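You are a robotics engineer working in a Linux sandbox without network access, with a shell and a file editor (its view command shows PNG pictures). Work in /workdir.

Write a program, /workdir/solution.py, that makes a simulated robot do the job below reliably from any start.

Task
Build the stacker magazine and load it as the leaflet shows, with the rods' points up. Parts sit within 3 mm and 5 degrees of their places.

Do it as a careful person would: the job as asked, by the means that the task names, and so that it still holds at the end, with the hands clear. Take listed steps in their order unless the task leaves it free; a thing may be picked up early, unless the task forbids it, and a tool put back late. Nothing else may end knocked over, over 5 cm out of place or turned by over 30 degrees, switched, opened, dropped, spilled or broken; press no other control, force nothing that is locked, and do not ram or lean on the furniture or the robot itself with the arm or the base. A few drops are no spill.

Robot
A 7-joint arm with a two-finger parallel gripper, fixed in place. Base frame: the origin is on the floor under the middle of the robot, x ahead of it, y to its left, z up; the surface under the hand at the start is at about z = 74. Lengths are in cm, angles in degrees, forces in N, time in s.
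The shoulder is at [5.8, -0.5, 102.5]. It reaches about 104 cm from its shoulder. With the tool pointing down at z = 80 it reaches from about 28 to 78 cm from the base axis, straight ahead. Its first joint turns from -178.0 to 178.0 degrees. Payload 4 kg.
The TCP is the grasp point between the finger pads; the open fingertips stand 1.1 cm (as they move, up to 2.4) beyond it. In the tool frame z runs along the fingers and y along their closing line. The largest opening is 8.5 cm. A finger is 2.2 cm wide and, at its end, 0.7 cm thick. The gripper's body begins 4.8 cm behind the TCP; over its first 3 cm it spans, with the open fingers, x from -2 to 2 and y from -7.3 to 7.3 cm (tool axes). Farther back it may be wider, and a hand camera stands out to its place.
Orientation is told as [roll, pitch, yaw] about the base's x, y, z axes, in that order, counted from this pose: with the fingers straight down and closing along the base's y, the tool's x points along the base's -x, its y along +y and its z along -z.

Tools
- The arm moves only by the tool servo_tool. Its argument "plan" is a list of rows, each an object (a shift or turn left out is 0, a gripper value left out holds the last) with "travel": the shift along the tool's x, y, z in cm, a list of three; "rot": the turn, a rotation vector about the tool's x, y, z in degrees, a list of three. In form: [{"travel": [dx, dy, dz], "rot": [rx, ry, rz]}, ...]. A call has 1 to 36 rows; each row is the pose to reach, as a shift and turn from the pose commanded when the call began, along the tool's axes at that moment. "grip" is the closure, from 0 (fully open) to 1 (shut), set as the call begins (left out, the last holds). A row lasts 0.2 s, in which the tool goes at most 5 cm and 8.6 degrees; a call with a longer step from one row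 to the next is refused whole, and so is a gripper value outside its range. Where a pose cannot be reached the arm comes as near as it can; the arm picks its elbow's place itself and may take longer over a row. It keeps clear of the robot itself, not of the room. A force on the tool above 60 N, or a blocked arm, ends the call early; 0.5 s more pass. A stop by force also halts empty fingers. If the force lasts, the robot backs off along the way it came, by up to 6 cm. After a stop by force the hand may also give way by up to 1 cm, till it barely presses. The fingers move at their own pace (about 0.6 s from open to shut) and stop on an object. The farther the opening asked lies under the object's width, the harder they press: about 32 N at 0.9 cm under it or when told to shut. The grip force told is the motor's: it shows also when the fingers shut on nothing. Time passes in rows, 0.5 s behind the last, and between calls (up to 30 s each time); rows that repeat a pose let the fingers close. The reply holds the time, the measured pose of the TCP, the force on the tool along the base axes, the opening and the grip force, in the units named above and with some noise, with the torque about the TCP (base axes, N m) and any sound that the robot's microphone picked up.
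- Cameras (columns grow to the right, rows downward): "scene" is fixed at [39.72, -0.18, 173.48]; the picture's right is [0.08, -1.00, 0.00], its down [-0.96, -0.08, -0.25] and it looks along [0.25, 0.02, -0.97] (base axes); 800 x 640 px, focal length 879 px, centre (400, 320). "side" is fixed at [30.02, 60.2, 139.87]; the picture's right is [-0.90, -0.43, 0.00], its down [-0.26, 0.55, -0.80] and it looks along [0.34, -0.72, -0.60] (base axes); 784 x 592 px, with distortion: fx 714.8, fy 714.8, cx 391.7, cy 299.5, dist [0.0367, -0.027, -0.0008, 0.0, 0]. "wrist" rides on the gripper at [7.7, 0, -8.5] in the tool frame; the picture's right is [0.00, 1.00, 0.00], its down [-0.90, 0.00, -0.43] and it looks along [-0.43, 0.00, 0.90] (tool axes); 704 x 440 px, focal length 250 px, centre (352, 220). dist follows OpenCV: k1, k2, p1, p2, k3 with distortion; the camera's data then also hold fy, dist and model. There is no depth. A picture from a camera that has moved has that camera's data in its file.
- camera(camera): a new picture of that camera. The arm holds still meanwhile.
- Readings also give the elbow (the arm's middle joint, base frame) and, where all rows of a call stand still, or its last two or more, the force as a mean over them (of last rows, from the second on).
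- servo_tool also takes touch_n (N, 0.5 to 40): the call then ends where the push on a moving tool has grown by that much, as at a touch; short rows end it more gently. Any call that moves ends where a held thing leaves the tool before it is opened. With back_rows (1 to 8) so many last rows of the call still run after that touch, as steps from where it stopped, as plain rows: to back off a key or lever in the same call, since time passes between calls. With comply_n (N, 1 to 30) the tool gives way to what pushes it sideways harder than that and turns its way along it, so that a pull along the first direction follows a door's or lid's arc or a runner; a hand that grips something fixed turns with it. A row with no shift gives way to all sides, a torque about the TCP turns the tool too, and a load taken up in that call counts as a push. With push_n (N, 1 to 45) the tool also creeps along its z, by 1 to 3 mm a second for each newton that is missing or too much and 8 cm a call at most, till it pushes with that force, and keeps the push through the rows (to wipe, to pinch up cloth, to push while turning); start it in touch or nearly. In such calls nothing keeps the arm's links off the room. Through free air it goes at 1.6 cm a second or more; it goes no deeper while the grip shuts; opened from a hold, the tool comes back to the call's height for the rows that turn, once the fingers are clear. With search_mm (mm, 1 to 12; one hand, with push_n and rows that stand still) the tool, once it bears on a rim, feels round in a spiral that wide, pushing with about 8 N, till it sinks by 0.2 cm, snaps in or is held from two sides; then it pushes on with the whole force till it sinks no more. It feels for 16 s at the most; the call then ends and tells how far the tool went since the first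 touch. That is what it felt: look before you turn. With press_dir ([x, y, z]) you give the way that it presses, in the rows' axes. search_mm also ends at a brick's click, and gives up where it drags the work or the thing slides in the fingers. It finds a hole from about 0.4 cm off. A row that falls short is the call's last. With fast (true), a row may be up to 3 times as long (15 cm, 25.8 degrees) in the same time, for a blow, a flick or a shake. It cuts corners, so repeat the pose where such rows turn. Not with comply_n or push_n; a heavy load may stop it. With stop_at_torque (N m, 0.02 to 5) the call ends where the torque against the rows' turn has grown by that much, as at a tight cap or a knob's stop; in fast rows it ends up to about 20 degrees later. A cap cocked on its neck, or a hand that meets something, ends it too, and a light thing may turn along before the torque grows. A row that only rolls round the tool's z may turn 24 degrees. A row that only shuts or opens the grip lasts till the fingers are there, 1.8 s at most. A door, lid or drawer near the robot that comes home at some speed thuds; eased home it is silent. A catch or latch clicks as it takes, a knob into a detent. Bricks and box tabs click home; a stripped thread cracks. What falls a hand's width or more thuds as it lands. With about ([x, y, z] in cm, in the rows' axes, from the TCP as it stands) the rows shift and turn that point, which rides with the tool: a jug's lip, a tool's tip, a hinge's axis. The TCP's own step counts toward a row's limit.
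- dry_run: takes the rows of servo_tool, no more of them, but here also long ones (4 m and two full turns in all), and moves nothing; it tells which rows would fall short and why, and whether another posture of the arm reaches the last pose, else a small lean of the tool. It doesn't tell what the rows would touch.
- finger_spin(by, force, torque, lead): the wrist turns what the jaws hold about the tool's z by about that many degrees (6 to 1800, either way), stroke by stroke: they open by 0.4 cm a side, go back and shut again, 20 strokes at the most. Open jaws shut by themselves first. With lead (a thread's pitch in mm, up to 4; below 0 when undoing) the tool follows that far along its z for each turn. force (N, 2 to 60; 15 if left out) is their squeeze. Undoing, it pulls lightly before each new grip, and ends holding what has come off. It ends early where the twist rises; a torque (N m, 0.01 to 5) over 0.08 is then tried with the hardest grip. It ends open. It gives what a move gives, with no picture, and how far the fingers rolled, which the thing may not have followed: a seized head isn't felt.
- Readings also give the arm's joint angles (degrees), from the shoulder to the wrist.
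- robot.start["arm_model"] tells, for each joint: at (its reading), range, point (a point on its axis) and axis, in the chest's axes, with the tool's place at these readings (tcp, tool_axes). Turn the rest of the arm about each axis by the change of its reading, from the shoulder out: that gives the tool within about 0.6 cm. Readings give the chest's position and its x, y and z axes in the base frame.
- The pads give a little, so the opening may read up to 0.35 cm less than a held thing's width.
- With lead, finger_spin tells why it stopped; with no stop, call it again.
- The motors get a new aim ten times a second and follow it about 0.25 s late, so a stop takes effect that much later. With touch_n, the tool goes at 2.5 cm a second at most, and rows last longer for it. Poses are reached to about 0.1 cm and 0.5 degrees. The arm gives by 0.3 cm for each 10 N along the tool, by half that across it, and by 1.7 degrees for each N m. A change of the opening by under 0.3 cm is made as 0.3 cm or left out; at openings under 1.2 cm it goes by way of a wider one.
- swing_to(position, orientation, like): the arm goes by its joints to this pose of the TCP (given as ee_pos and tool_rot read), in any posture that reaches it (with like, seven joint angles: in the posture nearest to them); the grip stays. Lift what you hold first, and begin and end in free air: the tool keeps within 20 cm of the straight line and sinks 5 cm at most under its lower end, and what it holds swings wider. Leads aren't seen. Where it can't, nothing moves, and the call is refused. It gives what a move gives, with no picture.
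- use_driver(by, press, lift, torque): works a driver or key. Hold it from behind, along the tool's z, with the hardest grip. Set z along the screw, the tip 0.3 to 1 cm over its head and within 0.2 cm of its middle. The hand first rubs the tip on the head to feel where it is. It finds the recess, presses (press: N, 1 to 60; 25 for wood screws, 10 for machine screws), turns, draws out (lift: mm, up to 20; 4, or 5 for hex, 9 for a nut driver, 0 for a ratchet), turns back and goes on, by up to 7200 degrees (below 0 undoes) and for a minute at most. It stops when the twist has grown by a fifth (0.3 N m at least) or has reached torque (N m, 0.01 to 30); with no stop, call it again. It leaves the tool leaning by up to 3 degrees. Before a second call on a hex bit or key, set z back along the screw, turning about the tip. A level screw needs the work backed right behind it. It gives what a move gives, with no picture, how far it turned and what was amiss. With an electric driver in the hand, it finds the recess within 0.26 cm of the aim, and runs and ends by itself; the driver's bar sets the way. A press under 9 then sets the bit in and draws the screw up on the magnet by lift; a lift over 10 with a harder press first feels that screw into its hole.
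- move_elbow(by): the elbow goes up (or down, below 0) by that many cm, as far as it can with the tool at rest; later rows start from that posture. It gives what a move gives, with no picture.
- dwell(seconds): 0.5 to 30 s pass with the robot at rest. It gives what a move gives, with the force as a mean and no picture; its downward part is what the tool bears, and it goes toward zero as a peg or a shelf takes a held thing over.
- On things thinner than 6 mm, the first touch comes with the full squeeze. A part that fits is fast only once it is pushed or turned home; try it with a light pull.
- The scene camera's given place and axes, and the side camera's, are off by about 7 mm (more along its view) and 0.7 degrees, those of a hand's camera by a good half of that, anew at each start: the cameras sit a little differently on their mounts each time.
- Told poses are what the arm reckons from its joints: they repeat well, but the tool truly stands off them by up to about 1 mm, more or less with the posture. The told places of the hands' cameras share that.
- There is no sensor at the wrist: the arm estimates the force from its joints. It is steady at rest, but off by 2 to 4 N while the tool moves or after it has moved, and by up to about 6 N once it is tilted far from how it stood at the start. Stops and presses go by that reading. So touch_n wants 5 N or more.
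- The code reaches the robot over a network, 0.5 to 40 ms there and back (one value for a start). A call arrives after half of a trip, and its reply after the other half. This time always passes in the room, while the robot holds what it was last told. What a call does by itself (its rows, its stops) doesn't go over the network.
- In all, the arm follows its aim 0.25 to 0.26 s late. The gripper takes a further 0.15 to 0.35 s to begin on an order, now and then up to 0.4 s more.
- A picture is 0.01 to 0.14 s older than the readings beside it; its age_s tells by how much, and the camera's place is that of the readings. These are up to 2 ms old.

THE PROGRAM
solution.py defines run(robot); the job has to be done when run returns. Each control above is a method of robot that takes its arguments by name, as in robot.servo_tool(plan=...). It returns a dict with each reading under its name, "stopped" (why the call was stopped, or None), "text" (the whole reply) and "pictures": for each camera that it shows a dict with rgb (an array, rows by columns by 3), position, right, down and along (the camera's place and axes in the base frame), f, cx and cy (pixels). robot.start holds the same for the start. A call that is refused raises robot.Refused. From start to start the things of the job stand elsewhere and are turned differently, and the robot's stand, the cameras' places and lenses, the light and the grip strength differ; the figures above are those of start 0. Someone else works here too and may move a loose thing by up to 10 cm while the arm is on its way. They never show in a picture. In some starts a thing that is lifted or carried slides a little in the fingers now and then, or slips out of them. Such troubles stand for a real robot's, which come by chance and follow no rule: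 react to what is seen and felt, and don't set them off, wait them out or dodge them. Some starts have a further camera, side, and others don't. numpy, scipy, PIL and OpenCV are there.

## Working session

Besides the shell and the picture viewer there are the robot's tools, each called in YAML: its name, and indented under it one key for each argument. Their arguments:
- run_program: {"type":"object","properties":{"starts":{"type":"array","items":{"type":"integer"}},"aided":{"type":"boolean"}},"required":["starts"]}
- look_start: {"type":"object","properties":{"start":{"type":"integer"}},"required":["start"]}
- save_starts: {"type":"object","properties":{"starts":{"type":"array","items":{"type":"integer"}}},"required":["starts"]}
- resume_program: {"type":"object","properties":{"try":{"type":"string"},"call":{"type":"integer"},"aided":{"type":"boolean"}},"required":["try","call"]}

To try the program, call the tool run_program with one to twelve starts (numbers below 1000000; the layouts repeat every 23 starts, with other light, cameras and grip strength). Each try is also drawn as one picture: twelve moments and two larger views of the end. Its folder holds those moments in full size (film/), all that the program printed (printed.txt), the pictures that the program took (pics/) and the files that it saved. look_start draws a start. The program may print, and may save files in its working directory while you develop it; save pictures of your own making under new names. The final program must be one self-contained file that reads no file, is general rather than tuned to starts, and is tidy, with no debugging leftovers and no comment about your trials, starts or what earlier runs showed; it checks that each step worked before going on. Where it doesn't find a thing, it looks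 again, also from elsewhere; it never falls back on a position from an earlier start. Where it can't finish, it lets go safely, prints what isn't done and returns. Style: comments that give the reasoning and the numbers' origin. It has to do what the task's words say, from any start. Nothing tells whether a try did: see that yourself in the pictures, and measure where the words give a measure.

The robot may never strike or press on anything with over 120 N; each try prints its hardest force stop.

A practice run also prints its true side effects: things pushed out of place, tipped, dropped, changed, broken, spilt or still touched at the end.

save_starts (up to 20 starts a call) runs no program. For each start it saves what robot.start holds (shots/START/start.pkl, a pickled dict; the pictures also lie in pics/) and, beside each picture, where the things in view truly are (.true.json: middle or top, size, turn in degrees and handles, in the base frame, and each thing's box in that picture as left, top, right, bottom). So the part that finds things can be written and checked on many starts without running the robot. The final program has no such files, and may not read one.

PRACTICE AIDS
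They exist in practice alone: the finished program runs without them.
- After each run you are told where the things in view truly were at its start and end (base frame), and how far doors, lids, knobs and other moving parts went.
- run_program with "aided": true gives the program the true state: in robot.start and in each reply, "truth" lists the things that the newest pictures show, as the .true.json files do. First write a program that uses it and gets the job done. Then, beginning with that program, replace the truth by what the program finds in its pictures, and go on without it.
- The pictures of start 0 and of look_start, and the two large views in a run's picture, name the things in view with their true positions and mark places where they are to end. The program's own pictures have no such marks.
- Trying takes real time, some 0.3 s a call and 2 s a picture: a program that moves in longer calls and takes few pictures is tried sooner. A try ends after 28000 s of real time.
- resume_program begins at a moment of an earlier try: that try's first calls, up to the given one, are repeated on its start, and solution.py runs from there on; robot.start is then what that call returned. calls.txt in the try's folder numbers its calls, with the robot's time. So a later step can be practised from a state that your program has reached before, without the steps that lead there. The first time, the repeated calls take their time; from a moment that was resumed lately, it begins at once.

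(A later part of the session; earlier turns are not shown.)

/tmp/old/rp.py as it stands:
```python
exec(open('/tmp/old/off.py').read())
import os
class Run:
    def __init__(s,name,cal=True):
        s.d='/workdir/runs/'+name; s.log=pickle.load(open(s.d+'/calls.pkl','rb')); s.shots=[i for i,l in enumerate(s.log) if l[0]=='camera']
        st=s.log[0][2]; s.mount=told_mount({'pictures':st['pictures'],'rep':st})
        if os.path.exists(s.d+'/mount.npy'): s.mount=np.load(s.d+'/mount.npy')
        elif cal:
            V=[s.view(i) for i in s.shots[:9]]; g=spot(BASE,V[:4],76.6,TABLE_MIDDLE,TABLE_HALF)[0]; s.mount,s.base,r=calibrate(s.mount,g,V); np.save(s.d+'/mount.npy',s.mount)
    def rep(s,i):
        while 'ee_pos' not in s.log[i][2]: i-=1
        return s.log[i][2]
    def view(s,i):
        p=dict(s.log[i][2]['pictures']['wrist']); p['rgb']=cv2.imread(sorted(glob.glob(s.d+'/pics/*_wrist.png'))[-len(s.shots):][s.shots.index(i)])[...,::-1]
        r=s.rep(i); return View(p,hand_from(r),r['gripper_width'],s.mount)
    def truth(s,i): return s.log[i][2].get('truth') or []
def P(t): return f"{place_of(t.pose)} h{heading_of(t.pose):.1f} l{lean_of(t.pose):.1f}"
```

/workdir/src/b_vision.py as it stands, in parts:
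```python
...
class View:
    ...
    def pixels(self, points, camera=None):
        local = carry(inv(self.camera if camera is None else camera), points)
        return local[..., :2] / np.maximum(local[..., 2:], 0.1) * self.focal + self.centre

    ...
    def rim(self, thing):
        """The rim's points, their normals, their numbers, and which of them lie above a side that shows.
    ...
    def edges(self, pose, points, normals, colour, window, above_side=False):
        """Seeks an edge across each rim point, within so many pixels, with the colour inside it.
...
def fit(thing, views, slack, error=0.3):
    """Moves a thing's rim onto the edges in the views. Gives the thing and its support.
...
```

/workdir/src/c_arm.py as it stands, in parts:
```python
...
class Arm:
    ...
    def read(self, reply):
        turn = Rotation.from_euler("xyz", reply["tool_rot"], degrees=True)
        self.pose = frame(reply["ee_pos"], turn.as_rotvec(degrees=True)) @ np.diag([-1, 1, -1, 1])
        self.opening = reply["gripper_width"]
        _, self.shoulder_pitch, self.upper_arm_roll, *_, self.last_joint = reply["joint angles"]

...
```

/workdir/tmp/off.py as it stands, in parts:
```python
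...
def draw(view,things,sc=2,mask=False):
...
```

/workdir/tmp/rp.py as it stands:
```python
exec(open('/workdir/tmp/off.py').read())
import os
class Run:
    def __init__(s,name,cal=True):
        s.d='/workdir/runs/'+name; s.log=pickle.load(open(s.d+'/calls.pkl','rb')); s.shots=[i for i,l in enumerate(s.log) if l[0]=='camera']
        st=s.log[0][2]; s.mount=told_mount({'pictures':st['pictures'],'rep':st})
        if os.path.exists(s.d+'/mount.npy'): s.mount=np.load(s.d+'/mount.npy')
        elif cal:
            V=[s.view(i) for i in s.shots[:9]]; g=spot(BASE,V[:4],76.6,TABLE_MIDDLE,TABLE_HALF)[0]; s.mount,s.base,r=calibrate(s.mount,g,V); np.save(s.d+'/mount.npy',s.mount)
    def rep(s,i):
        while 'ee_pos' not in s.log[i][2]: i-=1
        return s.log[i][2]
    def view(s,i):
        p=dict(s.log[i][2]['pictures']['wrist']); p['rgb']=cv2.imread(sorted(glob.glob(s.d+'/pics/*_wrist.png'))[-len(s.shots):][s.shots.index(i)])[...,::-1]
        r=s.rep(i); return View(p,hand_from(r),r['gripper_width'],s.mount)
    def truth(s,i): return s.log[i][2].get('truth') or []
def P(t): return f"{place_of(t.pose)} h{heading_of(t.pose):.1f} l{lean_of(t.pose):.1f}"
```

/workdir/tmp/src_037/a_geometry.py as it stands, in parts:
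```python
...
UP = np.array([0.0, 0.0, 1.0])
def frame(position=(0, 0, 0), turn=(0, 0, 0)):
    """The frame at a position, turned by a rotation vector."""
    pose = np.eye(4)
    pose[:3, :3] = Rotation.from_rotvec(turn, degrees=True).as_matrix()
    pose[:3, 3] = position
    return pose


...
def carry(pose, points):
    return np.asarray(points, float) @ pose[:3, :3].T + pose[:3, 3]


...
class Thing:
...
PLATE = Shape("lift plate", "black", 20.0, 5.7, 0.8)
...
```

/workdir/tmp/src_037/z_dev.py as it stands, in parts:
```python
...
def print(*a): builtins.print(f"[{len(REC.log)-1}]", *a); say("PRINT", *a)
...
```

```bash
cd /workdir && for s in 2991 3010 2004; do echo == $s; sed -n '/INJ/,$p' runs/038_start$s/log.txt | cut -c1-210 | head -70; done
```

```text
== 2991
[158  300] INJ lift plate [-0.51 -3.79  8.82]
[161  303] STATE [('plate', [51.3, 4.6, 75.1], 90.0, 168)]
[162  304] PRINT the lift plate slipped out of the fingers; looking again
[172  315] NOW [('plate', [51.3, 4.6, 75.1], 90.0, 168)]
[172  315] look_round  -> (., ., ., .) 
[172  315] take_stock  -> None 0 slots [0, 1, 0, 0]()
[180  339] offset lift plate@[0.  0.  0.8]h0l0.0 -> inf 
[180  339] settle lift plate@[0.  0.  0.8]h0l0.0 -> False 
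[189  351] NOW [('plate', [51.3, 4.6, 75.1], 90.0, 168)]
[189  351] look_round  -> (., ., ., .) 
[189  351] take_stock  -> None 0 slots [0, 0, 0, 0]()
[189  351] choose  -> lift plate@[51.34  4.67 75.37]h-90l11.9 
[192  363] refresh lift plate@[51.33  4.71 75.37]h-90l11.9 -> True sup 0.80 TRUE [51.3, 4.6, 75.1] y90.0 t168
[199  393] nudge lift plate@[48.54  7.53 75.89]h-90l11.9 -> None 
[201  398] refresh lift plate@[48.54  7.53 75.89]h-90l11.9 -> False sup 0.56 TRUE [49.2, 6.9, 75.1] y91.0 t168
[201  398] PRINT the lift plate is not where it was; looking again
[210  409] NOW [('plate', [49.2, 6.9, 75.1], 91.0, 168)]
[210  409] look_round  -> (., ., ., .) 
[210  409] take_stock  -> None 0 slots [0, 0, 0, 0]()
[217  423] offset lift plate@[0.  0.  0.8]h0l0.0 -> inf 
[217  423] settle lift plate@[0.  0.  0.8]h0l0.0 -> False 
[225  431] NOW [('plate', [49.2, 6.9, 75.1], 91.0, 168)]
[225  431] look_round  -> (., ., ., .) 
[225  431] take_stock  -> None 0 slots [0, 0, 0, 0]()
[234  447] NOW [('plate', [49.2, 6.9, 75.1], 91.0, 168)]
[234  447] look_round  -> (., ., ., .) 
[234  447] take_stock  -> None 0 slots [0, 0, 0, 0]()
[234  447] choose  -> lift plate@[49.21  6.9  75.45]h-89l11.6 
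[237  458] refresh lift plate@[49.21  6.9  75.45]h-89l11.6 -> False sup 0.50 TRUE [49.2, 6.9, 75.1] y91.0 t168
[237  458] PRINT the lift plate is not where it was; looking again
[246  468] NOW [('plate', [49.2, 6.9, 75.1], 91.0, 168)]
[246  468] look_round  -> (., ., ., .) 
[246  468] take_stock  -> None 0 slots [0, 0, 0, 0]()
[253  482] offset lift plate@[0.  0.  0.8]h0l0.0 -> inf 
[253  482] settle lift plate@[0.  0.  0.8]h0l0.0 -> False 
[261  490] NOW [('plate', [49.2, 6.9, 75.1], 91.0, 168)]
[261  490] look_round  -> (., ., ., .) 
[261  490] take_stock  -> None 0 slots [0, 0, 0, 0]()
[270  506] NOW [('plate', [49.2, 6.9, 75.1], 91.0, 168)]
[270  506] look_round  -> (., ., ., .) 
[270  506] take_stock  -> None 0 slots [0, 0, 0, 0]()
[270  506] choose  -> lift plate@[49.21  6.9  75.51]h-89l13.3 
[273  519] refresh lift plate@[49.21  6.9  75.51]h-89l13.3 -> False sup 0.53 TRUE [49.2, 6.9, 75.1] y91.0 t168
[273  519] PRINT the lift plate is not where it was; looking again
[282  531] NOW [('plate', [49.2, 6.9, 75.1], 91.0, 168)]
[282  531] look_round  -> (., ., ., .) 
[282  531] take_stock  -> None 0 slots [0, 0, 0, 0]()
[289  553] offset lift plate@[0.  0.  0.8]h0l0.0 -> inf 
[289  553] settle lift plate@[0.  0.  0.8]h0l0.0 -> False 
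[297  561] NOW [('plate', [49.2, 6.9, 75.1], 91.0, 168)]
[297  561] look_round  -> (., ., ., .) 
[297  561] take_stock  -> None 0 slots [0, 0, 0, 0]()
[306  578] NOW [('plate', [49.2, 6.9, 75.1], 91.0, 168)]
[306  578] look_round  -> (., ., ., .) 
[306  578] take_stock  -> None 0 slots [0, 0, 0, 0]()
[306  578] choose  -> lift plate@[49.18  6.99 75.05]h-89l10.7 
[309  587] refresh lift plate@[49.18  6.99 75.05]h-89l10.7 -> False sup 0.55 TRUE [49.2, 6.9, 75.1] y91.0 t168
[309  587] PRINT the lift plate is not where it was; looking again
[318  598] NOW [('plate', [49.2, 6.9, 75.1], 91.0, 168)]
[318  598] look_round  -> (., ., ., .) 
[318  598] take_stock  -> None 0 slots [0, 1, 0, 0]()
[325  620] offset lift plate@[0.  0.  0.8]h0l0.0 -> inf 
[325  620] settle lift plate@[0.  0.  0.8]h0l0.0 -> False 
[333  628] NOW [('plate', [49.2, 6.9, 75.1], 91.0, 168)]
[333  628] look_round  -> (., ., ., .) 
[333  628] take_stock  -> None 0 slots [0, 0, 0, 0]()
[342  644] NOW [('plate', [49.2, 6.9, 75.1], 91.0, 168)]
[342  644] look_round  -> (., ., ., .) 
[342  644] take_stock  -> None 0 slots [0, 0, 0, 0]()
[342  644] choose  -> lift plate@[49.19  6.96 75.44]h-89l11.3 
== 3010
[156  292] INJ lift plate [ 2.64 -0.99  8.69]
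[159  294] STATE [('plate', [63.6, -2.7, 83.8], 89.0, 0)]
[160  296] PRINT the lift plate slipped out of the fingers; looking again
[170  308] NOW [('plate', [63.6, -2.7, 83.8], 89.0, 0)]
[170  308] look_round  -> (., ., ., .) 
[170  308] take_stock  -> None 0 slots [0, 0, 0, 0](lift plate@[63.56 -2.75 84.21]h-92l0.0)
[178  332] offset lift plate@[0.  0.  0.8]h0l0.0 -> inf 
[178  332] settle lift plate@[0.  0.  0.8]h0l0.0 -> False 
[178  332] choose  -> lift plate@[63.56 -2.75 84.21]h-92l0.0 
[184  346] refresh lift plate@[63.56 -2.72 84.21]h-91l0.0 -> True sup 0.94 TRUE [63.6, -2.7, 83.8] y89.0 t0
[186  347] refresh lift plate@[63.57 -2.69 84.21]h-91l0.0 -> True sup 0.98 TRUE [63.6, -2.7, 83.8] y89.0 t0
[186  347] refresh lift plate@[63.56 -2.71 84.21]h-91l0.0 -> True sup 0.97 TRUE [63.6, -2.7, 83.8] y89.0 t0
[190  352] take  -> None w5.67
[192  358] INJ lift plate [ 2.42 -2.46  8.69]
[195  361] STATE [('plate', [57.1, -2.1, 76.4], -87.0, 166)]
[196  362] PRINT the lift plate slipped out of the fingers; looking again
[207  377] NOW [('plate', [57.1, -2.1, 76.4], -87.0, 166)]
[207  377] look_round  -> (., ., ., .) 
[207  377] take_stock  -> None 0 slots [0, 0, 0, 0](lift plate@[57.11 -2.17 76.54]h-87l14.4)
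[214  391] offset lift plate@[0.  0.  0.8]h0l0.0 -> inf 
[214  391] settle lift plate@[0.  0.  0.8]h0l0.0 -> False 
[214  391] choose  -> lift plate@[57.11 -2.17 76.54]h-87l14.4 
[217  398] refresh lift plate@[57.02 -2.08 76.72]h-87l14.1 -> True sup 0.91 TRUE [57.1, -2.1, 76.4] y-87.0 t166
[219  402] refresh lift plate@[57.01 -2.08 76.72]h-87l14.1 -> True sup 0.93 TRUE [57.1, -2.1, 76.4] y-87.0 t166
[219  402] refresh lift plate@[57.01 -2.08 76.72]h-87l14.1 -> True sup 0.93 TRUE [57.1, -2.1, 76.4] y-87.0 t166
[223  408] take  -> None w5.71
[226  417] INJ lift plate [0.03 3.6  8.7 ]
[229  420] STATE [('plate', [72.2, -0.1, 75.4], 90.0, 21)]
[230  421] PRINT the lift plate slipped out of the fingers; looking again
[240  433] NOW [('plate', [72.2, -0.1, 75.4], 90.0, 21)]
[240  433] look_round  -> (., ., ., .) 
[240  433] take_stock  -> None 0 slots [0, 0, 0, 0]()
[247  446] offset lift plate@[0.  0.  0.8]h0l0.0 -> inf 
[247  446] settle lift plate@[0.  0.  0.8]h0l0.0 -> False 
[247  446] choose  -> lift plate@[72.4  -0.17 76.01]h-90l0.0 
[250  454] refresh lift plate@[72.4  -0.17 76.01]h-90l0.0 -> False sup 0.19 TRUE [72.2, -0.1, 75.4] y90.0 t21
[250  454] PRINT the lift plate is not where it was; looking again
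[259  466] NOW [('plate', [72.2, -0.1, 75.4], 90.0, 21)]
[259  466] look_round  -> (., ., ., .) 
[259  466] take_stock  -> None 0 slots [0, 0, 0, 0]()
[267  483] offset lift plate@[0.  0.  0.8]h0l0.0 -> inf 
[267  483] settle lift plate@[0.  0.  0.8]h0l0.0 -> False 
[276  495] NOW [('plate', [72.2, -0.1, 75.4], 90.0, 21)]
[276  495] look_round  -> (., ., ., .) 
[276  495] take_stock  -> None 0 slots [0, 0, 0, 0]()
[284  507] NOW [('plate', [72.2, -0.1, 75.4], 90.0, 21)]
[284  507] look_round  -> (., ., ., .) 
[284  507] take_stock  -> None 0 slots [0, 0, 0, 0]()
[284  507] choose  -> lift plate@[72.41 -0.17 76.01]h-90l0.0 
[287  520] refresh lift plate@[72.41 -0.17 76.01]h-90l0.0 -> False sup 0.16 TRUE [72.2, -0.1, 75.4] y90.0 t21
[287  520] PRINT the lift plate is not where it was; looking again
[296  531] NOW [('plate', [72.2, -0.1, 75.4], 90.0, 21)]
[296  531] look_round  -> (., ., ., .) 
[296  531] take_stock  -> None 0 slots [0, 0, 0, 0]()
[304  549] offset lift plate@[0.  0.  0.8]h0l0.0 -> inf 
[304  549] settle lift plate@[0.  0.  0.8]h0l0.0 -> False 
[313  561] NOW [('plate', [72.2, -0.1, 75.4], 90.0, 21)]
[313  561] look_round  -> (., ., ., .) 
[313  561] take_stock  -> None 0 slots [0, 0, 0, 0]()
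[321  573] NOW [('plate', [72.2, -0.1, 75.4], 90.0, 21)]
[321  573] look_round  -> (., ., ., .) 
[321  573] take_stock  -> None 0 slots [0, 0, 0, 0]()
[321  573] choose  -> lift plate@[72.39 -0.18 76.01]h-90l0.0 
[324  585] refresh lift plate@[72.39 -0.18 76.01]h-90l0.0 -> False sup 0.16 TRUE [72.2, -0.1, 75.4] y90.0 t21
[324  585] PRINT the lift plate is not where it was; looking again
[333  596] NOW [('plate', [72.2, -0.1, 75.4], 90.0, 21)]
[333  596] look_round  -> (., ., ., .) 
[333  596] take_stock  -> None 0 slots [0, 0, 0, 0]()
[341  614] offset lift plate@[0.  0.  0.8]h0l0.0 -> inf 
[341  614] settle lift plate@[0.  0.  0.8]h0l0.0 -> False 
== 2004
[158  299] INJ lift plate [-4.8   0.55  8.72]
[161  302] STATE [('plate', [75.0, 9.8, 83.8], -92.0, 0)]
[162  303] PRINT the lift plate slipped out of the fingers; looking again
[172  314] NOW [('plate', [75.0, 9.8, 83.8], -92.0, 0)]
[172  314] look_round  -> (., ., ., .) 
[172  314] take_stock  -> None 0 slots [0, 0, 0, 0](lift plate@[75.08  9.75 84.18]h-92l0.0)
[180  339] offset lift plate@[0.  0.  0.8]h0l0.0 -> inf 
[180  339] settle lift plate@[0.  0.  0.8]h0l0.0 -> False 
[180  339] choose  -> lift plate@[75.08  9.75 84.18]h-92l0.0 
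[185  346] refresh lift plate@[75.05  9.82 84.18]h-92l0.0 -> True sup 1.00 TRUE [75.0, 9.8, 83.8] y-92.0 t0
[187  348] refresh lift plate@[75.05  9.83 84.18]h-92l0.0 -> True sup 0.98 TRUE [75.0, 9.8, 83.8] y-92.0 t0
[187  348] refresh lift plate@[75.05  9.83 84.18]h-92l0.0 -> True sup 0.99 TRUE [75.0, 9.8, 83.8] y-92.0 t0
[191  354] take  -> None w5.71
[192  355] INJ lift plate [-6.21 -4.02  8.71]
[195  358] STATE [('plate', [67.4, 11.1, 75.9], -99.0, 34)]
[196  359] PRINT the lift plate slipped out of the fingers; looking again
[207  374] NOW [('plate', [67.4, 11.1, 75.9], -99.0, 34)]
[207  374] look_round  -> (., ., ., .) 
[207  374] take_stock  -> None 0 slots [0, 0, 0, 0]()
[214  388] offset lift plate@[0.  0.  0.8]h0l0.0 -> inf 
[214  388] settle lift plate@[0.  0.  0.8]h0l0.0 -> False 
[214  388] choose  -> lift plate@[67.16 11.12 76.23]h-99l32.6 
[217  393] refresh lift plate@[67.19 11.13 76.25]h-99l32.6 -> True sup 0.75 TRUE [67.4, 11.1, 75.9] y-99.0 t34
[219  396] refresh lift plate@[67.17 11.09 76.24]h-99l32.6 -> True sup 0.80 TRUE [67.4, 11.1, 75.9] y-99.0 t34
[219  396] refresh lift plate@[67.18 11.14 76.24]h-99l32.6 -> True sup 0.83 TRUE [67.4, 11.1, 75.9] y-99.0 t34
[223  402] take  -> None w5.71
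[225  406] INJ lift plate [-4.14 -1.4   8.71]
[228  409] STATE [('plate', [75.3, 10.9, 79.5], -91.0, 90)]
[229  410] PRINT the lift plate slipped out of the fingers; looking again
[240  425] NOW [('plate', [75.3, 10.9, 79.5], -91.0, 90)]
[240  425] look_round  -> (., ., ., .) 
[240  425] take_stock  -> None 0 slots [0, 1, 0, 0]()
[247  447] offset lift plate@[0.  0.  0.8]h0l0.0 -> inf 
[247  447] settle lift plate@[0.  0.  0.8]h0l0.0 -> False 
[255  456] NOW [('plate', [75.3, 10.9, 79.5], -91.0, 90)]
[255  456] look_round  -> (., ., ., .) 
[255  456] take_stock  -> None 0 slots [0, 1, 0, 0]()
[264  479] NOW [('plate', [75.3, 10.9, 79.5], -91.0, 90)]
[264  479] look_round  -> (., ., ., .) 
[264  479] take_stock  -> None 0 slots [0, 1, 0, 0]()
[264  479] PRINT no lift plate is in sight; looking again
[273  499] NOW [('plate', [75.3, 10.9, 79.5], -91.0, 90)]
[273  499] look_round  -> (., ., ., .) 
[273  499] take_stock  -> None 0 slots [0, 1, 0, 0]()
[280  523] offset lift plate@[0.  0.  0.8]h0l0.0 -> inf 
[280  523] settle lift plate@[0.  0.  0.8]h0l0.0 -> False 
[288  532] NOW [('plate', [75.3, 10.9, 79.5], -91.0, 90)]
[288  532] look_round  -> (., ., ., .) 
[288  532] take_stock  -> None 0 slots [0, 1, 0, 0]()
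[297  555] NOW [('plate', [75.3, 10.9, 79.5], -91.0, 90)]
[297  555] look_round  -> (., ., ., .) 
[297  555] take_stock  -> None 0 slots [0, 0, 0, 0](lift plate@[76.43 11.53 78.41]h-69l25.3)
[297  555] choose  -> lift plate@[76.43 11.53 78.41]h-69l25.3 
[300  574] refresh lift plate@[76.43 11.53 78.41]h-69l25.3 -> False sup 0.28 TRUE [75.3, 10.9, 79.5] y-91.0 t90
[300  574] PRINT the lift plate is not where it was; looking again
[309  585] NOW [('plate', [75.3, 10.9, 79.5], -91.0, 90)]
[309  585] look_round  -> (., ., ., .) 
[309  585] take_stock  -> None 0 slots [0, 1, 0, 0]()
[316  608] offset lift plate@[0.  0.  0.8]h0l0.0 -> inf 
[316  608] settle lift plate@[0.  0.  0.8]h0l0.0 -> False 
[324  616] NOW [('plate', [75.3, 10.9, 79.5], -91.0, 90)]
[324  616] look_round  -> (., ., ., .) 
[324  616] take_stock  -> None 0 slots [0, 1, 0, 0]()
[333  639] NOW [('plate', [75.3, 10.9, 79.5], -91.0, 90)]
[333  639] look_round  -> (., ., ., .) 
[333  639] take_stock  -> None 0 slots [0, 0, 0, 0](lift plate@[68.86  9.15 86.58]h-79l14.4)
[333  639] choose  -> lift plate@[68.86  9.15 86.58]h-79l14.4 
[338  658] refresh lift plate@[68.86  9.15 86.58]h-79l14.4 -> False sup 0.33 TRUE [75.3, 10.9, 79.5] y-91.0 t90
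[338  658] PRINT the lift plate is not where it was; looking again
[347  668] NOW [('plate', [75.3, 10.9, 79.5], -91.0, 90)]
```

```bash
cd /workdir && ls runs | cut -d_ -f1 | uniq -c | tr '\n' ' '; echo; grep -l "slipped" runs/*/printed.txt | while read f; do d=$(dirname $f); if ! grep -q INJ $d/log.txt 2>/dev/null; then echo "$(basename $d): $(grep slipped $f | sed 's/ slipped.*//' | tr '\n' ';')"; fi; done; cat tmp/t_lean.py tmp/off.py tmp/mont.py
```

```text
      1 003       1 004       1 005       1 006       1 007      12 008       3 009       6 010       3 011       6 012       6 013       2 014       6 015       1 016       4 017       2 018       2 019       4 020       6 021       1 022       1 023       4 024       1 025       1 026       1 027       1 028      10 029      12 030       1 031       2 033       5 034       4 035       4 036      12 037       6 038 
010_start10: [31] the rod;[64] the rod;
010_start15: [80] the rod;
013_start210: [281] the slug;
013_start227: [53] the rod;[116] the rod;
020_start14: [112] the rod;
020_start15: [225] the spacer disc;[267] the spacer disc;
021_start17: [122] the rod;
029_start300: [155] the lift plate;
029_start319: [175] the lift plate;[239] the slug;
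030_start1015: the rod;the rod;the slug;the spacer disc;
030_start1018: the rod;the rod;
030_start1020: the rod;the spacer disc;the spacer disc;the slug;
030_start1030: the lift plate;the slug;
030_start1031: the slug;the slug;
033_start1031: [171] the slug;[203] the slug;
034_start2004: [34] the rod;
037_start2990: [93] the rod;
037_start2991: [155] the lift plate;[186] the lift plate;
037_start2992: [215] the slug;
037_start2999: [114] the rod;
037_start3001: [172] the slug;
037_start3010: [93] the rod;[138] the rod;[230] the lift plate;
exec(open('/workdir/tmp/rp.py').read())
R=Run('037_start2991'); S_=[i for i in R.shots if 186<i<280]
log=open(R.d+'/log.txt').read()
import re
for m in re.finditer(r'\[\s*(\d+)\s+\d+\] take_stock',log):
    i=int(m.group(1))
    if not 186<i<290: continue
    ids=[s for s in R.shots if s<=i][-4:]; V=[R.view(s) for s in ids]; t0=time.time()
    G=spot(PLATE,V,79.5,TABLE_MIDDLE,TABLE_HALF,0.15)
    out=[]
    for g in G[:3]:
        c=fit_patch(g,V); f,s=recognise([c],V,0.8); out.append(f"{P(f)} s{s:.2f} d{norm(place_of(c.pose)-place_of(f.pose)):.1f}")
    print(i,len(G),'%.1fs'%(time.time()-t0),out)
import sys,pickle,glob,json,time,numpy as np,cv2
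np.set_printoptions(suppress=True,precision=2,linewidth=170)
src=''.join(open(f).read() for f in sorted(glob.glob('/workdir/src/[a-f]_*.py')))
import types
S=types.ModuleType('S'); sys.modules['S']=S; exec(compile(src,'S','exec'),S.__dict__)
globals().update({k:v for k,v in S.__dict__.items() if not k.startswith('__')})
def hand_from(rep):
    p=frame(rep['ee_pos']); p[:3,:3]=Rotation.from_euler('xyz',rep['tool_rot'],degrees=True).as_matrix()@np.diag([-1,1,-1]); return p
def told_mount(l):
    p=l['pictures']['wrist']; c=frame(p['position']); c[:3,:3]=np.transpose([p[a] for a in('right','down','along')]); return inv(hand_from(l['rep']))@c
def views_of(log,mount=None):
    log=[l for l in log if 'wrist' in l['pictures']]
    if mount is None: mount=told_mount(log[0])
    return [View(l['pictures']['wrist'],hand_from(l['rep']),l['rep']['gripper_width'],mount) for l in log]
def draw(view,things,sc=2,mask=False):
    im=view.rgb[...,::-1].copy()
    if mask: im[...,2]+=60*(1-view.clear)
    im=cv2.resize(np.clip(im,0,255).astype('u1'),None,fx=sc,fy=sc,interpolation=cv2.INTER_CUBIC)
    for t in things:
        for u in view.pixels(carry(t.pose,view.rim(t)[0])):
            if abs(u).max()<2000: cv2.circle(im,tuple(np.round((u+.5)*sc-.5).astype(int)),1,(255,0,255),-1)
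    return im
import sys,glob,cv2,numpy as np
d='/workdir/runs/'+sys.argv[1]; calls=[int(l.split()[0]) for l in open(d+'/calls.txt') if l.split()[3].startswith('camera')]
pics=sorted(glob.glob(d+'/pics/*_wrist.png'))[-len(calls):]
want=[int(x) for x in sys.argv[2:]]; ims=[]
for c in want:
    im=cv2.imread(pics[calls.index(c)]); cv2.putText(im,str(c),(5,25),0,0.8,(0,255,255),2); ims.append(im)
while len(ims)%2: ims.append(0*ims[0])
cv2.imwrite('/workdir/tmp/m.png',np.vstack([np.hstack(ims[i:i+2]) for i in range(0,len(ims),2)]))
```

```bash
cd /workdir && for r in 029_start300 029_start319 037_start2991 037_start3010; do echo == $r; grep -n -B4 -A9 "plate slipped" runs/$r/log.txt | grep -v look_round | cut -c1-170; done; python - <<'E'
import json,glob
for s in (0,1,2,3,4,5):
    f=glob.glob(f'/workdir/shots/{s}/**/*scene*.true.json',recursive=True)
    if f:
        d=json.load(open(f[0])); d=d if isinstance(d,list) else d.get('things',d)
        print([(t['name'],t['centre'],t.get('size'),t['yaw'],t.get('tilt')) for t in d if 'plate' in t['name'] or 'rest' in t['name'] or 'base' in t['name']])
E
```

```text
== 029_start300
56-[150  290] refresh lift plate@[72.18  2.94 74.75]h-77l0.0 -> True sup 1.00 TRUE [72.2, 2.9, 74.4] y-78.0 t0
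57-[150  290] refresh lift plate@[72.18  2.94 74.75]h-77l0.0 -> True sup 1.00 TRUE [72.2, 2.9, 74.4] y-78.0 t0
58-[154  296] take  -> None w5.67
59-[155  297] STOP stopped in row 5: the held thing left the tool; the commanded pose is now the measured one
60:[155  297] PRINT the lift plate slipped out of the fingers; looking again
61-[166  311] take_stock  -> None 0 slots [0, 0, 0, 0]()
62-[174  329] is_seated lift plate@[0.  0.  0.8]h0l0.0 -> False 
63-[174  329] choose  -> lift plate@[72.08  2.98 74.75]h-78l0.0 
64-[178  338] refresh lift plate@[72.13  2.97 74.75]h-78l0.0 -> True sup 1.00 TRUE [72.1, 2.9, 74.4] y-78.0 t0
65-[180  342] refresh lift plate@[72.12  2.97 74.75]h-78l0.0 -> True sup 1.00 TRUE [72.1, 2.9, 74.4] y-78.0 t0
66-[180  342] refresh lift plate@[72.13  2.97 74.75]h-78l0.0 -> True sup 1.00 TRUE [72.1, 2.9, 74.4] y-78.0 t0
67-[184  348] take  -> None w5.67
68-[188  355] check_hold  -> None held [0.04 0.   1.27]h0l0.2 mid [48.45  8.15 84.91] TRUE [48.5, 8.1, 84.9] y90.0 t0
69-[188  355] refresh base@[59.45  5.05 76.55]h-90l0.0 -> True sup 1.00 TRUE [59.5, 5.0, 75.3] y-90.0 t0
== 029_start319
56-[169  312] refresh lift plate@[50.54 15.51 75.49]h-70l4.1 -> True sup 1.00 TRUE [50.5, 15.5, 75.1] y110.0 t4
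57-[169  312] refresh lift plate@[50.53 15.52 75.49]h-70l4.1 -> True sup 1.00 TRUE [50.5, 15.5, 75.1] y110.0 t4
58-[173  319] take  -> None w5.72
59-[175  321] STOP stopped in row 5: the held thing left the tool; the commanded pose is now the measured one
60:[175  321] PRINT the lift plate slipped out of the fingers; looking again
61-[185  332] take_stock  -> None 0 slots [0, 0, 0, 0]()
62-[193  350] is_seated lift plate@[0.  0.  0.8]h0l0.0 -> False 
63-[193  350] choose  -> lift plate@[52.68  5.25 75.55]h-85l1.8 
64-[196  355] refresh lift plate@[52.68  5.25 75.81]h-85l3.4 -> True sup 1.00 TRUE [52.7, 5.3, 75.5] y95.0 t3
65-[198  358] refresh lift plate@[52.7   5.22 75.86]h-85l3.5 -> True sup 0.94 TRUE [52.7, 5.3, 75.5] y95.0 t3
66-[198  358] refresh lift plate@[52.69  5.23 75.87]h-85l3.5 -> True sup 0.97 TRUE [52.7, 5.3, 75.5] y95.0 t3
67-[202  365] take  -> None w5.69
68-[205  367] check_hold  -> None held [0.02 0.02 1.34]h180l0.0 mid [53.52  3.06 84.9 ] TRUE [53.5, 3.1, 84.9] y90.0 t0
69-[205  367] refresh base@[64.46  0.01 76.58]h-90l0.0 -> True sup 0.94 TRUE [64.5, 0.0, 75.3] y-90.0 t0
== 037_start2991
57-[150  287] refresh lift plate@[72.12  2.91 74.69]h-77l0.0 -> True sup 0.92 
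58-[150  287] refresh lift plate@[72.12  2.9  74.69]h-77l0.0 -> True sup 0.91 
59-[154  293] take  -> None w5.71
60-[155  294] STOP stopped in row 4: the held thing left the tool; the commanded pose is now the measured one
61:[155  294] PRINT the lift plate slipped out of the fingers; looking again
62-[166  308] take_stock  -> None 0 slots [0, 0, 0, 0]()
63-[174  326] offset lift plate@[0.  0.  0.8]h0l0.0 -> inf 
64-[174  326] settle lift plate@[0.  0.  0.8]h0l0.0 -> False 
65-[174  326] choose  -> lift plate@[72.09  2.94 74.69]h-77l0.0 
66-[178  335] refresh lift plate@[72.1   2.92 74.69]h-77l0.0 -> True sup 0.98 
67-[180  339] refresh lift plate@[72.09  2.92 74.69]h-77l0.0 -> True sup 0.97 
68-[180  339] refresh lift plate@[72.09  2.92 74.69]h-77l0.0 -> True sup 0.97 
69-[184  345] take  -> None w5.71
70-[186  348] STOP stopped in row 8: the held thing left the tool; the commanded pose is now the measured one
71:[186  348] PRINT the lift plate slipped out of the fingers; looking again
72-[195  358] take_stock  -> None 0 slots [0, 1, 0, 0]()
73-[202  377] offset lift plate@[0.  0.  0.8]h0l0.0 -> inf 
74-[202  377] settle lift plate@[0.  0.  0.8]h0l0.0 -> False 
75-[211  390] take_stock  -> None 0 slots [0, 1, 0, 0]()
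76-[220  412] take_stock  -> None 0 slots [0, 1, 0, 0]()
77-[220  412] PRINT no lift plate is in sight; looking again
78-[229  434] take_stock  -> None 0 slots [0, 1, 0, 0]()
79-[236  454] offset lift plate@[0.  0.  0.8]h0l0.0 -> inf 
80-[236  454] settle lift plate@[0.  0.  0.8]h0l0.0 -> False 
== 037_start3010
79-[224  477] refresh lift plate@[50.57 15.53 75.47]h-70l4.0 -> True sup 1.00 
80-[224  477] refresh lift plate@[50.57 15.53 75.47]h-70l4.0 -> True sup 1.00 
81-[228  482] take  -> None w5.67
82-[230  488] STOP stopped in row 18: the held thing left the tool; the commanded pose is now the measured one
83:[230  488] PRINT the lift plate slipped out of the fingers; looking again
84-[240  499] take_stock  -> None 0 slots [0, 0, 0, 0]()
85-[247  512] offset lift plate@[0.  0.  0.8]h0l0.0 -> inf 
86-[247  512] settle lift plate@[0.  0.  0.8]h0l0.0 -> False 
87-[247  512] choose  -> lift plate@[51.51  7.2  76.23]h-12l8.2 
88-[250  518] refresh lift plate@[51.5   7.19 76.23]h-12l8.2 -> True sup 1.00 
89-[252  522] refresh lift plate@[51.51  7.21 76.23]h-12l8.2 -> True sup 0.88 
90-[252  522] refresh lift plate@[51.51  7.2  76.23]h-12l8.2 -> True sup 0.94 
91-[256  528] take  -> None w5.67
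92-[259  532] check_hold  -> None held [0.08 0.   1.3 ]h0l0.2 mid [53.52 -3.07 84.88] 
[('lift plate', [53.6, -17.0, 74.4], [20.0, 5.7, 0.8], -176.0, 0), ('plate rest', [52.5, 0.0, 74.6], [16.8, 4.8, 1.2], -90.0, 0), ('pad rest', [76.4, -18.1, 74.6], [10.0, 3.8, 1.2], -94.0, 0)]
[('lift plate', [72.2, 2.8, 74.4], [20.0, 5.7, 0.8], -78.0, 0), ('pad rest', [60.1, -22.9, 74.6], [10.0, 3.8, 1.2], -101.0, 0), ('plate rest', [47.5, 5.0, 74.6], [16.8, 4.8, 1.2], -90.0, 0), ('magazine base', [59.5, 5.0, 75.3], [22.0, 9.6, 2.6], -90.0, 0)]
[('lift plate', [41.0, 6.9, 75.6], [20.0, 5.7, 0.8], -97.0, 0), ('magazine base', [54.5, 10.0, 75.3], [22.0, 9.6, 2.6], -90.0, 0)]
[('lift plate', [63.9, 4.5, 75.6], [20.0, 5.7, 0.8], -96.0, 0), ('plate rest', [63.9, 4.5, 74.6], [16.8, 4.8, 1.2], -96.0, 0), ('pad rest', [76.1, -16.8, 74.6], [10.0, 3.8, 1.2], -110.0, 0), ('magazine base', [74.5, 5.0, 75.3], [22.0, 9.6, 2.6], -90.0, 0)]
[('lift plate', [50.5, 0.5, 75.1], [20.0, 5.7, 0.8], -122.0, 4), ('plate rest', [52.5, 0.0, 74.6], [16.8, 4.8, 1.2], -90.0, 0), ('magazine base', [64.5, 0.0, 75.3], [22.0, 9.6, 2.6], -90.0, 0)]
[('lift plate', [46.0, 10.7, 75.6], [20.0, 5.7, 0.8], -79.0, 0), ('magazine base', [59.5, 10.0, 75.3], [22.0, 9.6, 2.6], -90.0, 0)]
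```

```bash
cd /workdir && cat > tmp/t_p1.py <<'E'
exec(open('/workdir/tmp/rp.py').read())
ims=[]
for run,i,pos,h,roll in (('038_start2991',237,(49.2,6.9,75.1),91,12),('038_start3010',250,(72.2,-0.1,75.4),90,21)):
    R=Run(run); v=R.view(i); best=None
    for sg in (1,-1):
        g=Thing(PLATE,frame(pos,h*UP)@frame(turn=(sg*roll,0,0))@frame((0,0,.4)))
        f,s=fit(g,[v],(1,1,.7,8,8,3),0.5); print(run,sg,P(f),s)
        if best is None or s>best[1]: best=(f,s)
    ims.append(draw(v,[best[0]],2,True)); 
    ims.append(cv2.resize(np.uint8(255*v.colours['black']),None,fx=2,fy=2)[...,None].repeat(3,2))
cv2.imwrite('tmp/m.png',cv2.resize(np.vstack([np.hstack(ims[:2]),np.hstack(ims[2:])]),None,fx=.7,fy=.7,interpolation=cv2.INTER_AREA))
E
python tmp/t_p1.py
```

```text
038_start2991 1 [49.23  7.01 75.32] h91.1 l12.1 0.5166666666666667
038_start2991 -1 [49.23  7.02 75.32] h91.1 l12.2 0.5
038_start3010 1 [71.73 -0.15 75.97] h89.8 l4.3 0.15625
038_start3010 -1 [72.05 -0.13 75.71] h89.9 l20.7 0.9833333333333333
```

View /workdir/tmp/m.png

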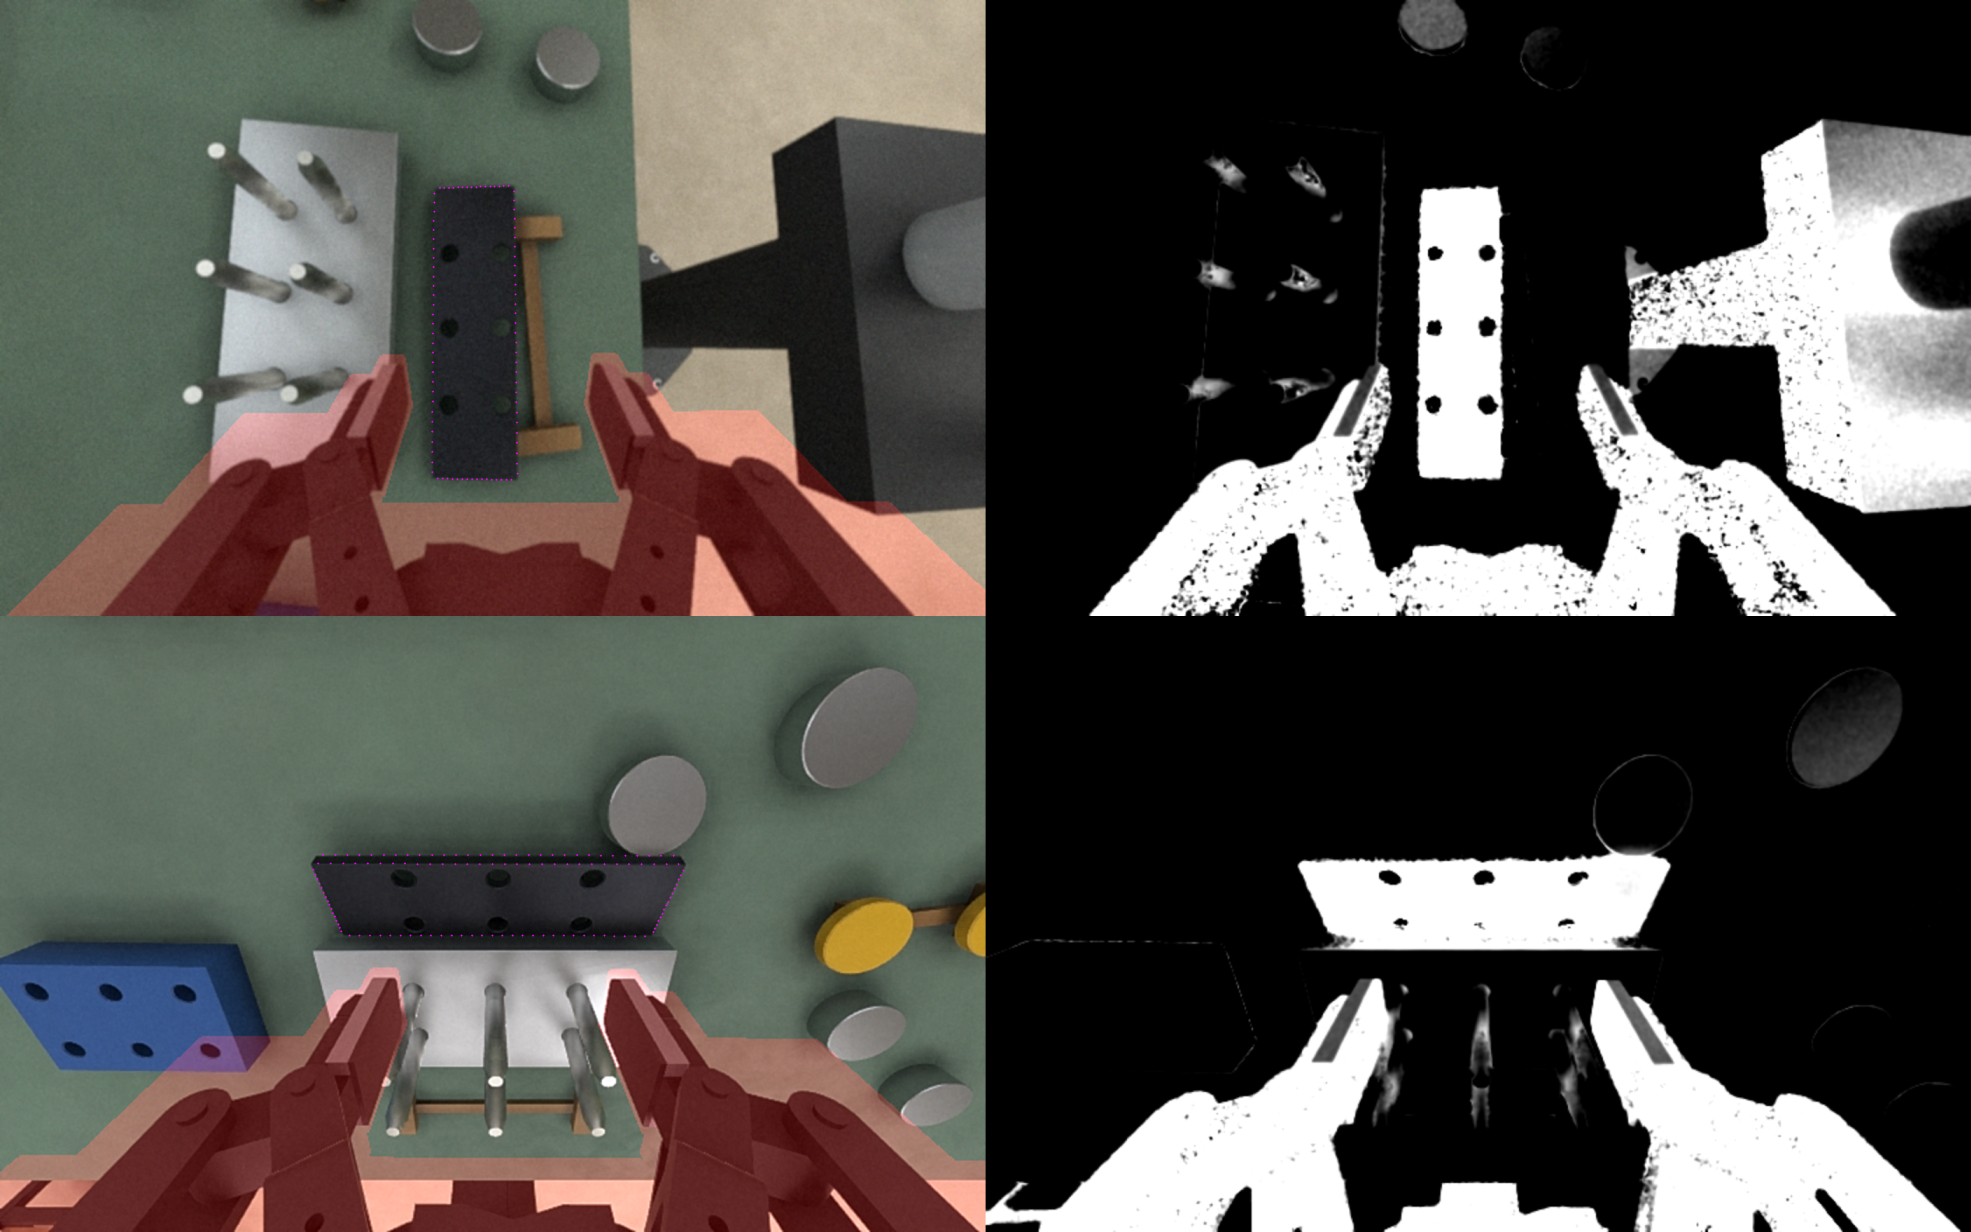

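```bash
cd /workdir && sed -n '/def edges/,/return found/p' src/b_vision.py | sed -n 14,22p; cat > tmp/t_p2.py <<'E'
exec(open('/workdir/tmp/rp.py').read())
R=Run('038_start2991'); v=R.view(237)
g=Thing(PLATE,frame((49.2,6.9,75.1),91*UP)@frame(turn=(12,0,0))@frame((0,0,.4)))
f,s=fit(g,[v],(1,1,.7,8,8,3),0.5)
p,n,num,ab=v.rim(f); found,ac,vis,good=v.edges(f.pose,p,n,'black',2,ab)
m=((v.pixels(carry(f.pose,p))-found)*ac).sum(1)
for i in range(0,len(p),4): print(p[i],n[i],ab[i],vis[i],good[i],'%.2f'%m[i])
u=v.pixels(carry(f.pose,p[[15,61]])); 
for a in u.round().astype(int): print(a); print(v.rgb[a[1],a[0]-5:a[0]+6].T); print(v.colours['black'][a[1],a[0]-5:a[0]+6])
E
python tmp/t_p2.py
```

```text
        line = middle[:, None] + steps[None, :, None] * across[:, None]
        profile = np.stack([self.sample(self.smooth[..., c], line) for c in range(3)], axis=-1)
        rise = norm(profile[:, 4:] - profile[:, :-4], axis=-1)      # over one pixel
        line = line[:, 2:-2]
        inside = self.sample(self.colours[colour], line - 2.5 * across[:, None])
        outside = self.sample(self.colours[colour], line + 2.5 * across[:, None])
        weight = (0.15 + inside) * np.where(np.reshape(above_side, (-1, 1)), 0.5 + outside, 1.5 - outside)
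        peak = np.zeros_like(rise, bool)
        peak[:, 1:-1] = (rise[:, 1:-1] >= rise[:, :-2]) & (rise[:, 1:-1] > rise[:, 2:])
[-9.6  -2.85  0.  ] [ 0. -1.  0.] False True True 1.06
[-6.95 -2.85  0.  ] [ 0. -1.  0.] False True False 1.15
[-4.3  -2.85  0.  ] [ 0. -1.  0.] False True True 1.06
[-1.66 -2.85  0.  ] [ 0. -1.  0.] False True False 0.83
[ 0.99 -2.85  0.  ] [ 0. -1.  0.] False True False -0.53
[ 3.64 -2.85  0.  ] [ 0. -1.  0.] False True False 1.09
[ 6.29 -2.85  0.  ] [ 0. -1.  0.] False True True -0.66
[ 8.94 -2.85  0.  ] [ 0. -1.  0.] False True True 0.20
[-10.   -1.8   0. ] [-1.  0.  0.] False True True -0.10
[-10.    -0.49   0.  ] [-1.  0.  0.] False True True 0.13
[-10.     0.82   0.  ] [-1.  0.  0.] False True True -0.05
[-10.     2.12   0.  ] [-1.  0.  0.] False True True 0.06
[-8.28  2.85  0.  ] [0. 1. 0.] False True True 0.10
[-5.63  2.85  0.  ] [0. 1. 0.] False True True -1.46
[-2.98  2.85  0.  ] [0. 1. 0.] False True True -1.42
[-0.33  2.85  0.  ] [0. 1. 0.] False True True 0.07
[2.32 2.85 0.  ] [0. 1. 0.] False True True 0.07
[4.97 2.85 0.  ] [0. 1. 0.] False True True 0.19
[7.61 2.85 0.  ] [0. 1. 0.] False True True 0.01
[10.   -2.45  0.  ] [1. 0. 0.] False True True -0.00
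[10.   -1.14  0.  ] [1. 0. 0.] False True True 0.22
[10.    0.16  0.  ] [1. 0. 0.] False True True -0.07
[10.    1.47  0.  ] [1. 0. 0.] False True True -0.30
[309 238]
[[43. 46. 43. 41. 35. 33. 35. 36. 41. 38. 33.]
 [54. 56. 53. 51. 47. 40. 39. 38. 41. 41. 34.]
 [45. 45. 43. 44. 41. 38. 40. 41. 43. 40. 35.]]
[0.  0.  0.  0.  0.  0.3 1.  1.  1.  1.  1. ]
[368 237]
[[41. 34. 30. 34. 38. 50. 53. 50. 48. 45. 43.]
 [43. 35. 29. 33. 41. 53. 63. 61. 58. 54. 52.]
 [43. 36. 31. 36. 40. 49. 55. 51. 46. 46. 45.]]
[1.   1.   1.   1.   1.   0.53 0.   0.   0.   0.   0.  ]
```

```bash
cd /workdir && cat tmp/t_ref.py; echo ------; cat tmp/t_stock.py; echo -----; cat tmp/sub.py; ls shots | wc -l
```

```text
exec(open('/workdir/tmp/rp.py').read())
import re,sys,collections
rng=np.random.default_rng(0); res=collections.defaultdict(list)
SH={s.name:s for s in (RACK,PLATE,DISC)}
for d in sorted(sum([glob.glob('/workdir/runs/'+p+'*') for p in sys.argv[1:]],[])):
    if not os.path.exists(d+'/mount.npy'): continue
    R=Run(os.path.basename(d))
    for line in open(d+'/log.txt'):
        q=re.match(r'\[\s*(\d+)\s+\d+\] refresh (.*?)@\[(.*?)\]h(-?\d+)l([\d.]+) -> True sup ([\d.]+)',line)
        if not q or q.group(2) not in SH or float(q.group(5))>0: continue
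        i=int(q.group(1))
        if R.log[i][0]!='camera': continue
        pose=frame([float(x) for x in q.group(3).split()],float(q.group(4))*UP); v=R.view(i); sh=SH[q.group(2)]
        for k in range(3):
            g=pose@frame((*rng.uniform(-.3,.3,2),0),(0,0,rng.uniform(-1,1)))
            f,s=recognise([Thing(sh,g)],[v]); res[sh.name].append((s,apart(f.pose,pose),abs(f.pose[2,3]-pose[2,3]),os.path.basename(d),i))
for n,r in res.items():
    a=np.array([x[:3] for x in r]); ok=a[:,0]>.6
    print(n,len(a),'unseen',(~ok).sum(),'<.87',(a[:,0]<.87).sum(),'mean sup %.3f'%a[:,0].mean(),'off>.1',(ok&(a[:,1]>.1)).sum(),'off>.2',(ok&(a[:,1]>.2)).sum(),'z>.2',(ok&(a[:,2]>.2)).sum(),[(x[3],x[4],round(x[1],2)) for x in r if x[0]>.6 and x[1]>.2][:6])
------
# replays every take_stock of the runs and compares with the truth
exec(open('/workdir/tmp/rp.py').read())
import re
KEY={'slug':SLUG,'disc':DISC,'plate':PLATE}
for name in sys.argv[1:]:
    r=Run(name); b=Bench()
    V=[r.view(i) for i in r.shots[:4]]
    g=spot(BASE,V,76.6,TABLE_MIDDLE,TABLE_HALF)[0]; b.base=recognise([g],V)[0]; b.take_stock(V)
    parts=list(steps()); n=0; out=[f"{name} {[b.missing(s) for s in STOCK]}"]
    for l in open(r.d+'/log.txt'):
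        m=re.match(r'\[ *(\d+) +\d+\] (.*)',l)
        if not m: continue
        i,t=int(m[1]),m[2]
        if t.startswith('is_seated') and 'True' in t: b.note_fitted(parts[n]); n+=1
        if t.startswith('take_stock') and i>30:
            ids=[k for k in r.shots if k<=i][-4:]; V=[r.view(k) for k in ids]; b.take_stock(V)
            tr=[t for k in ids for t in r.truth(k)]
            bad=[]
            for th in b.loose:
                c=carry(th.pose,(0,0,-th.shape.height/2 if th.shape is not STANDING_ROD else -4.3))
                d=min([norm(c-x['centre']) for x in tr if x['name'].endswith(th.shape.name.split()[-1])],default=99)
                if d>2: bad.append(th.shape.name+P(th))
            miss=[b.missing(s) for s in STOCK]
            out.append(f"{i}:"+("ok" if not any(miss) and not bad else f"{miss}{bad}"))
    print(' '.join(out),flush=True)
-----
def sub(p,a,b):
    p='/workdir/src/'+p if '/' not in p else p
    s=open(p).read(); assert s.count(a)==1,(p,a,s.count(a)); open(p,'w').write(s.replace(a,b))
60
```

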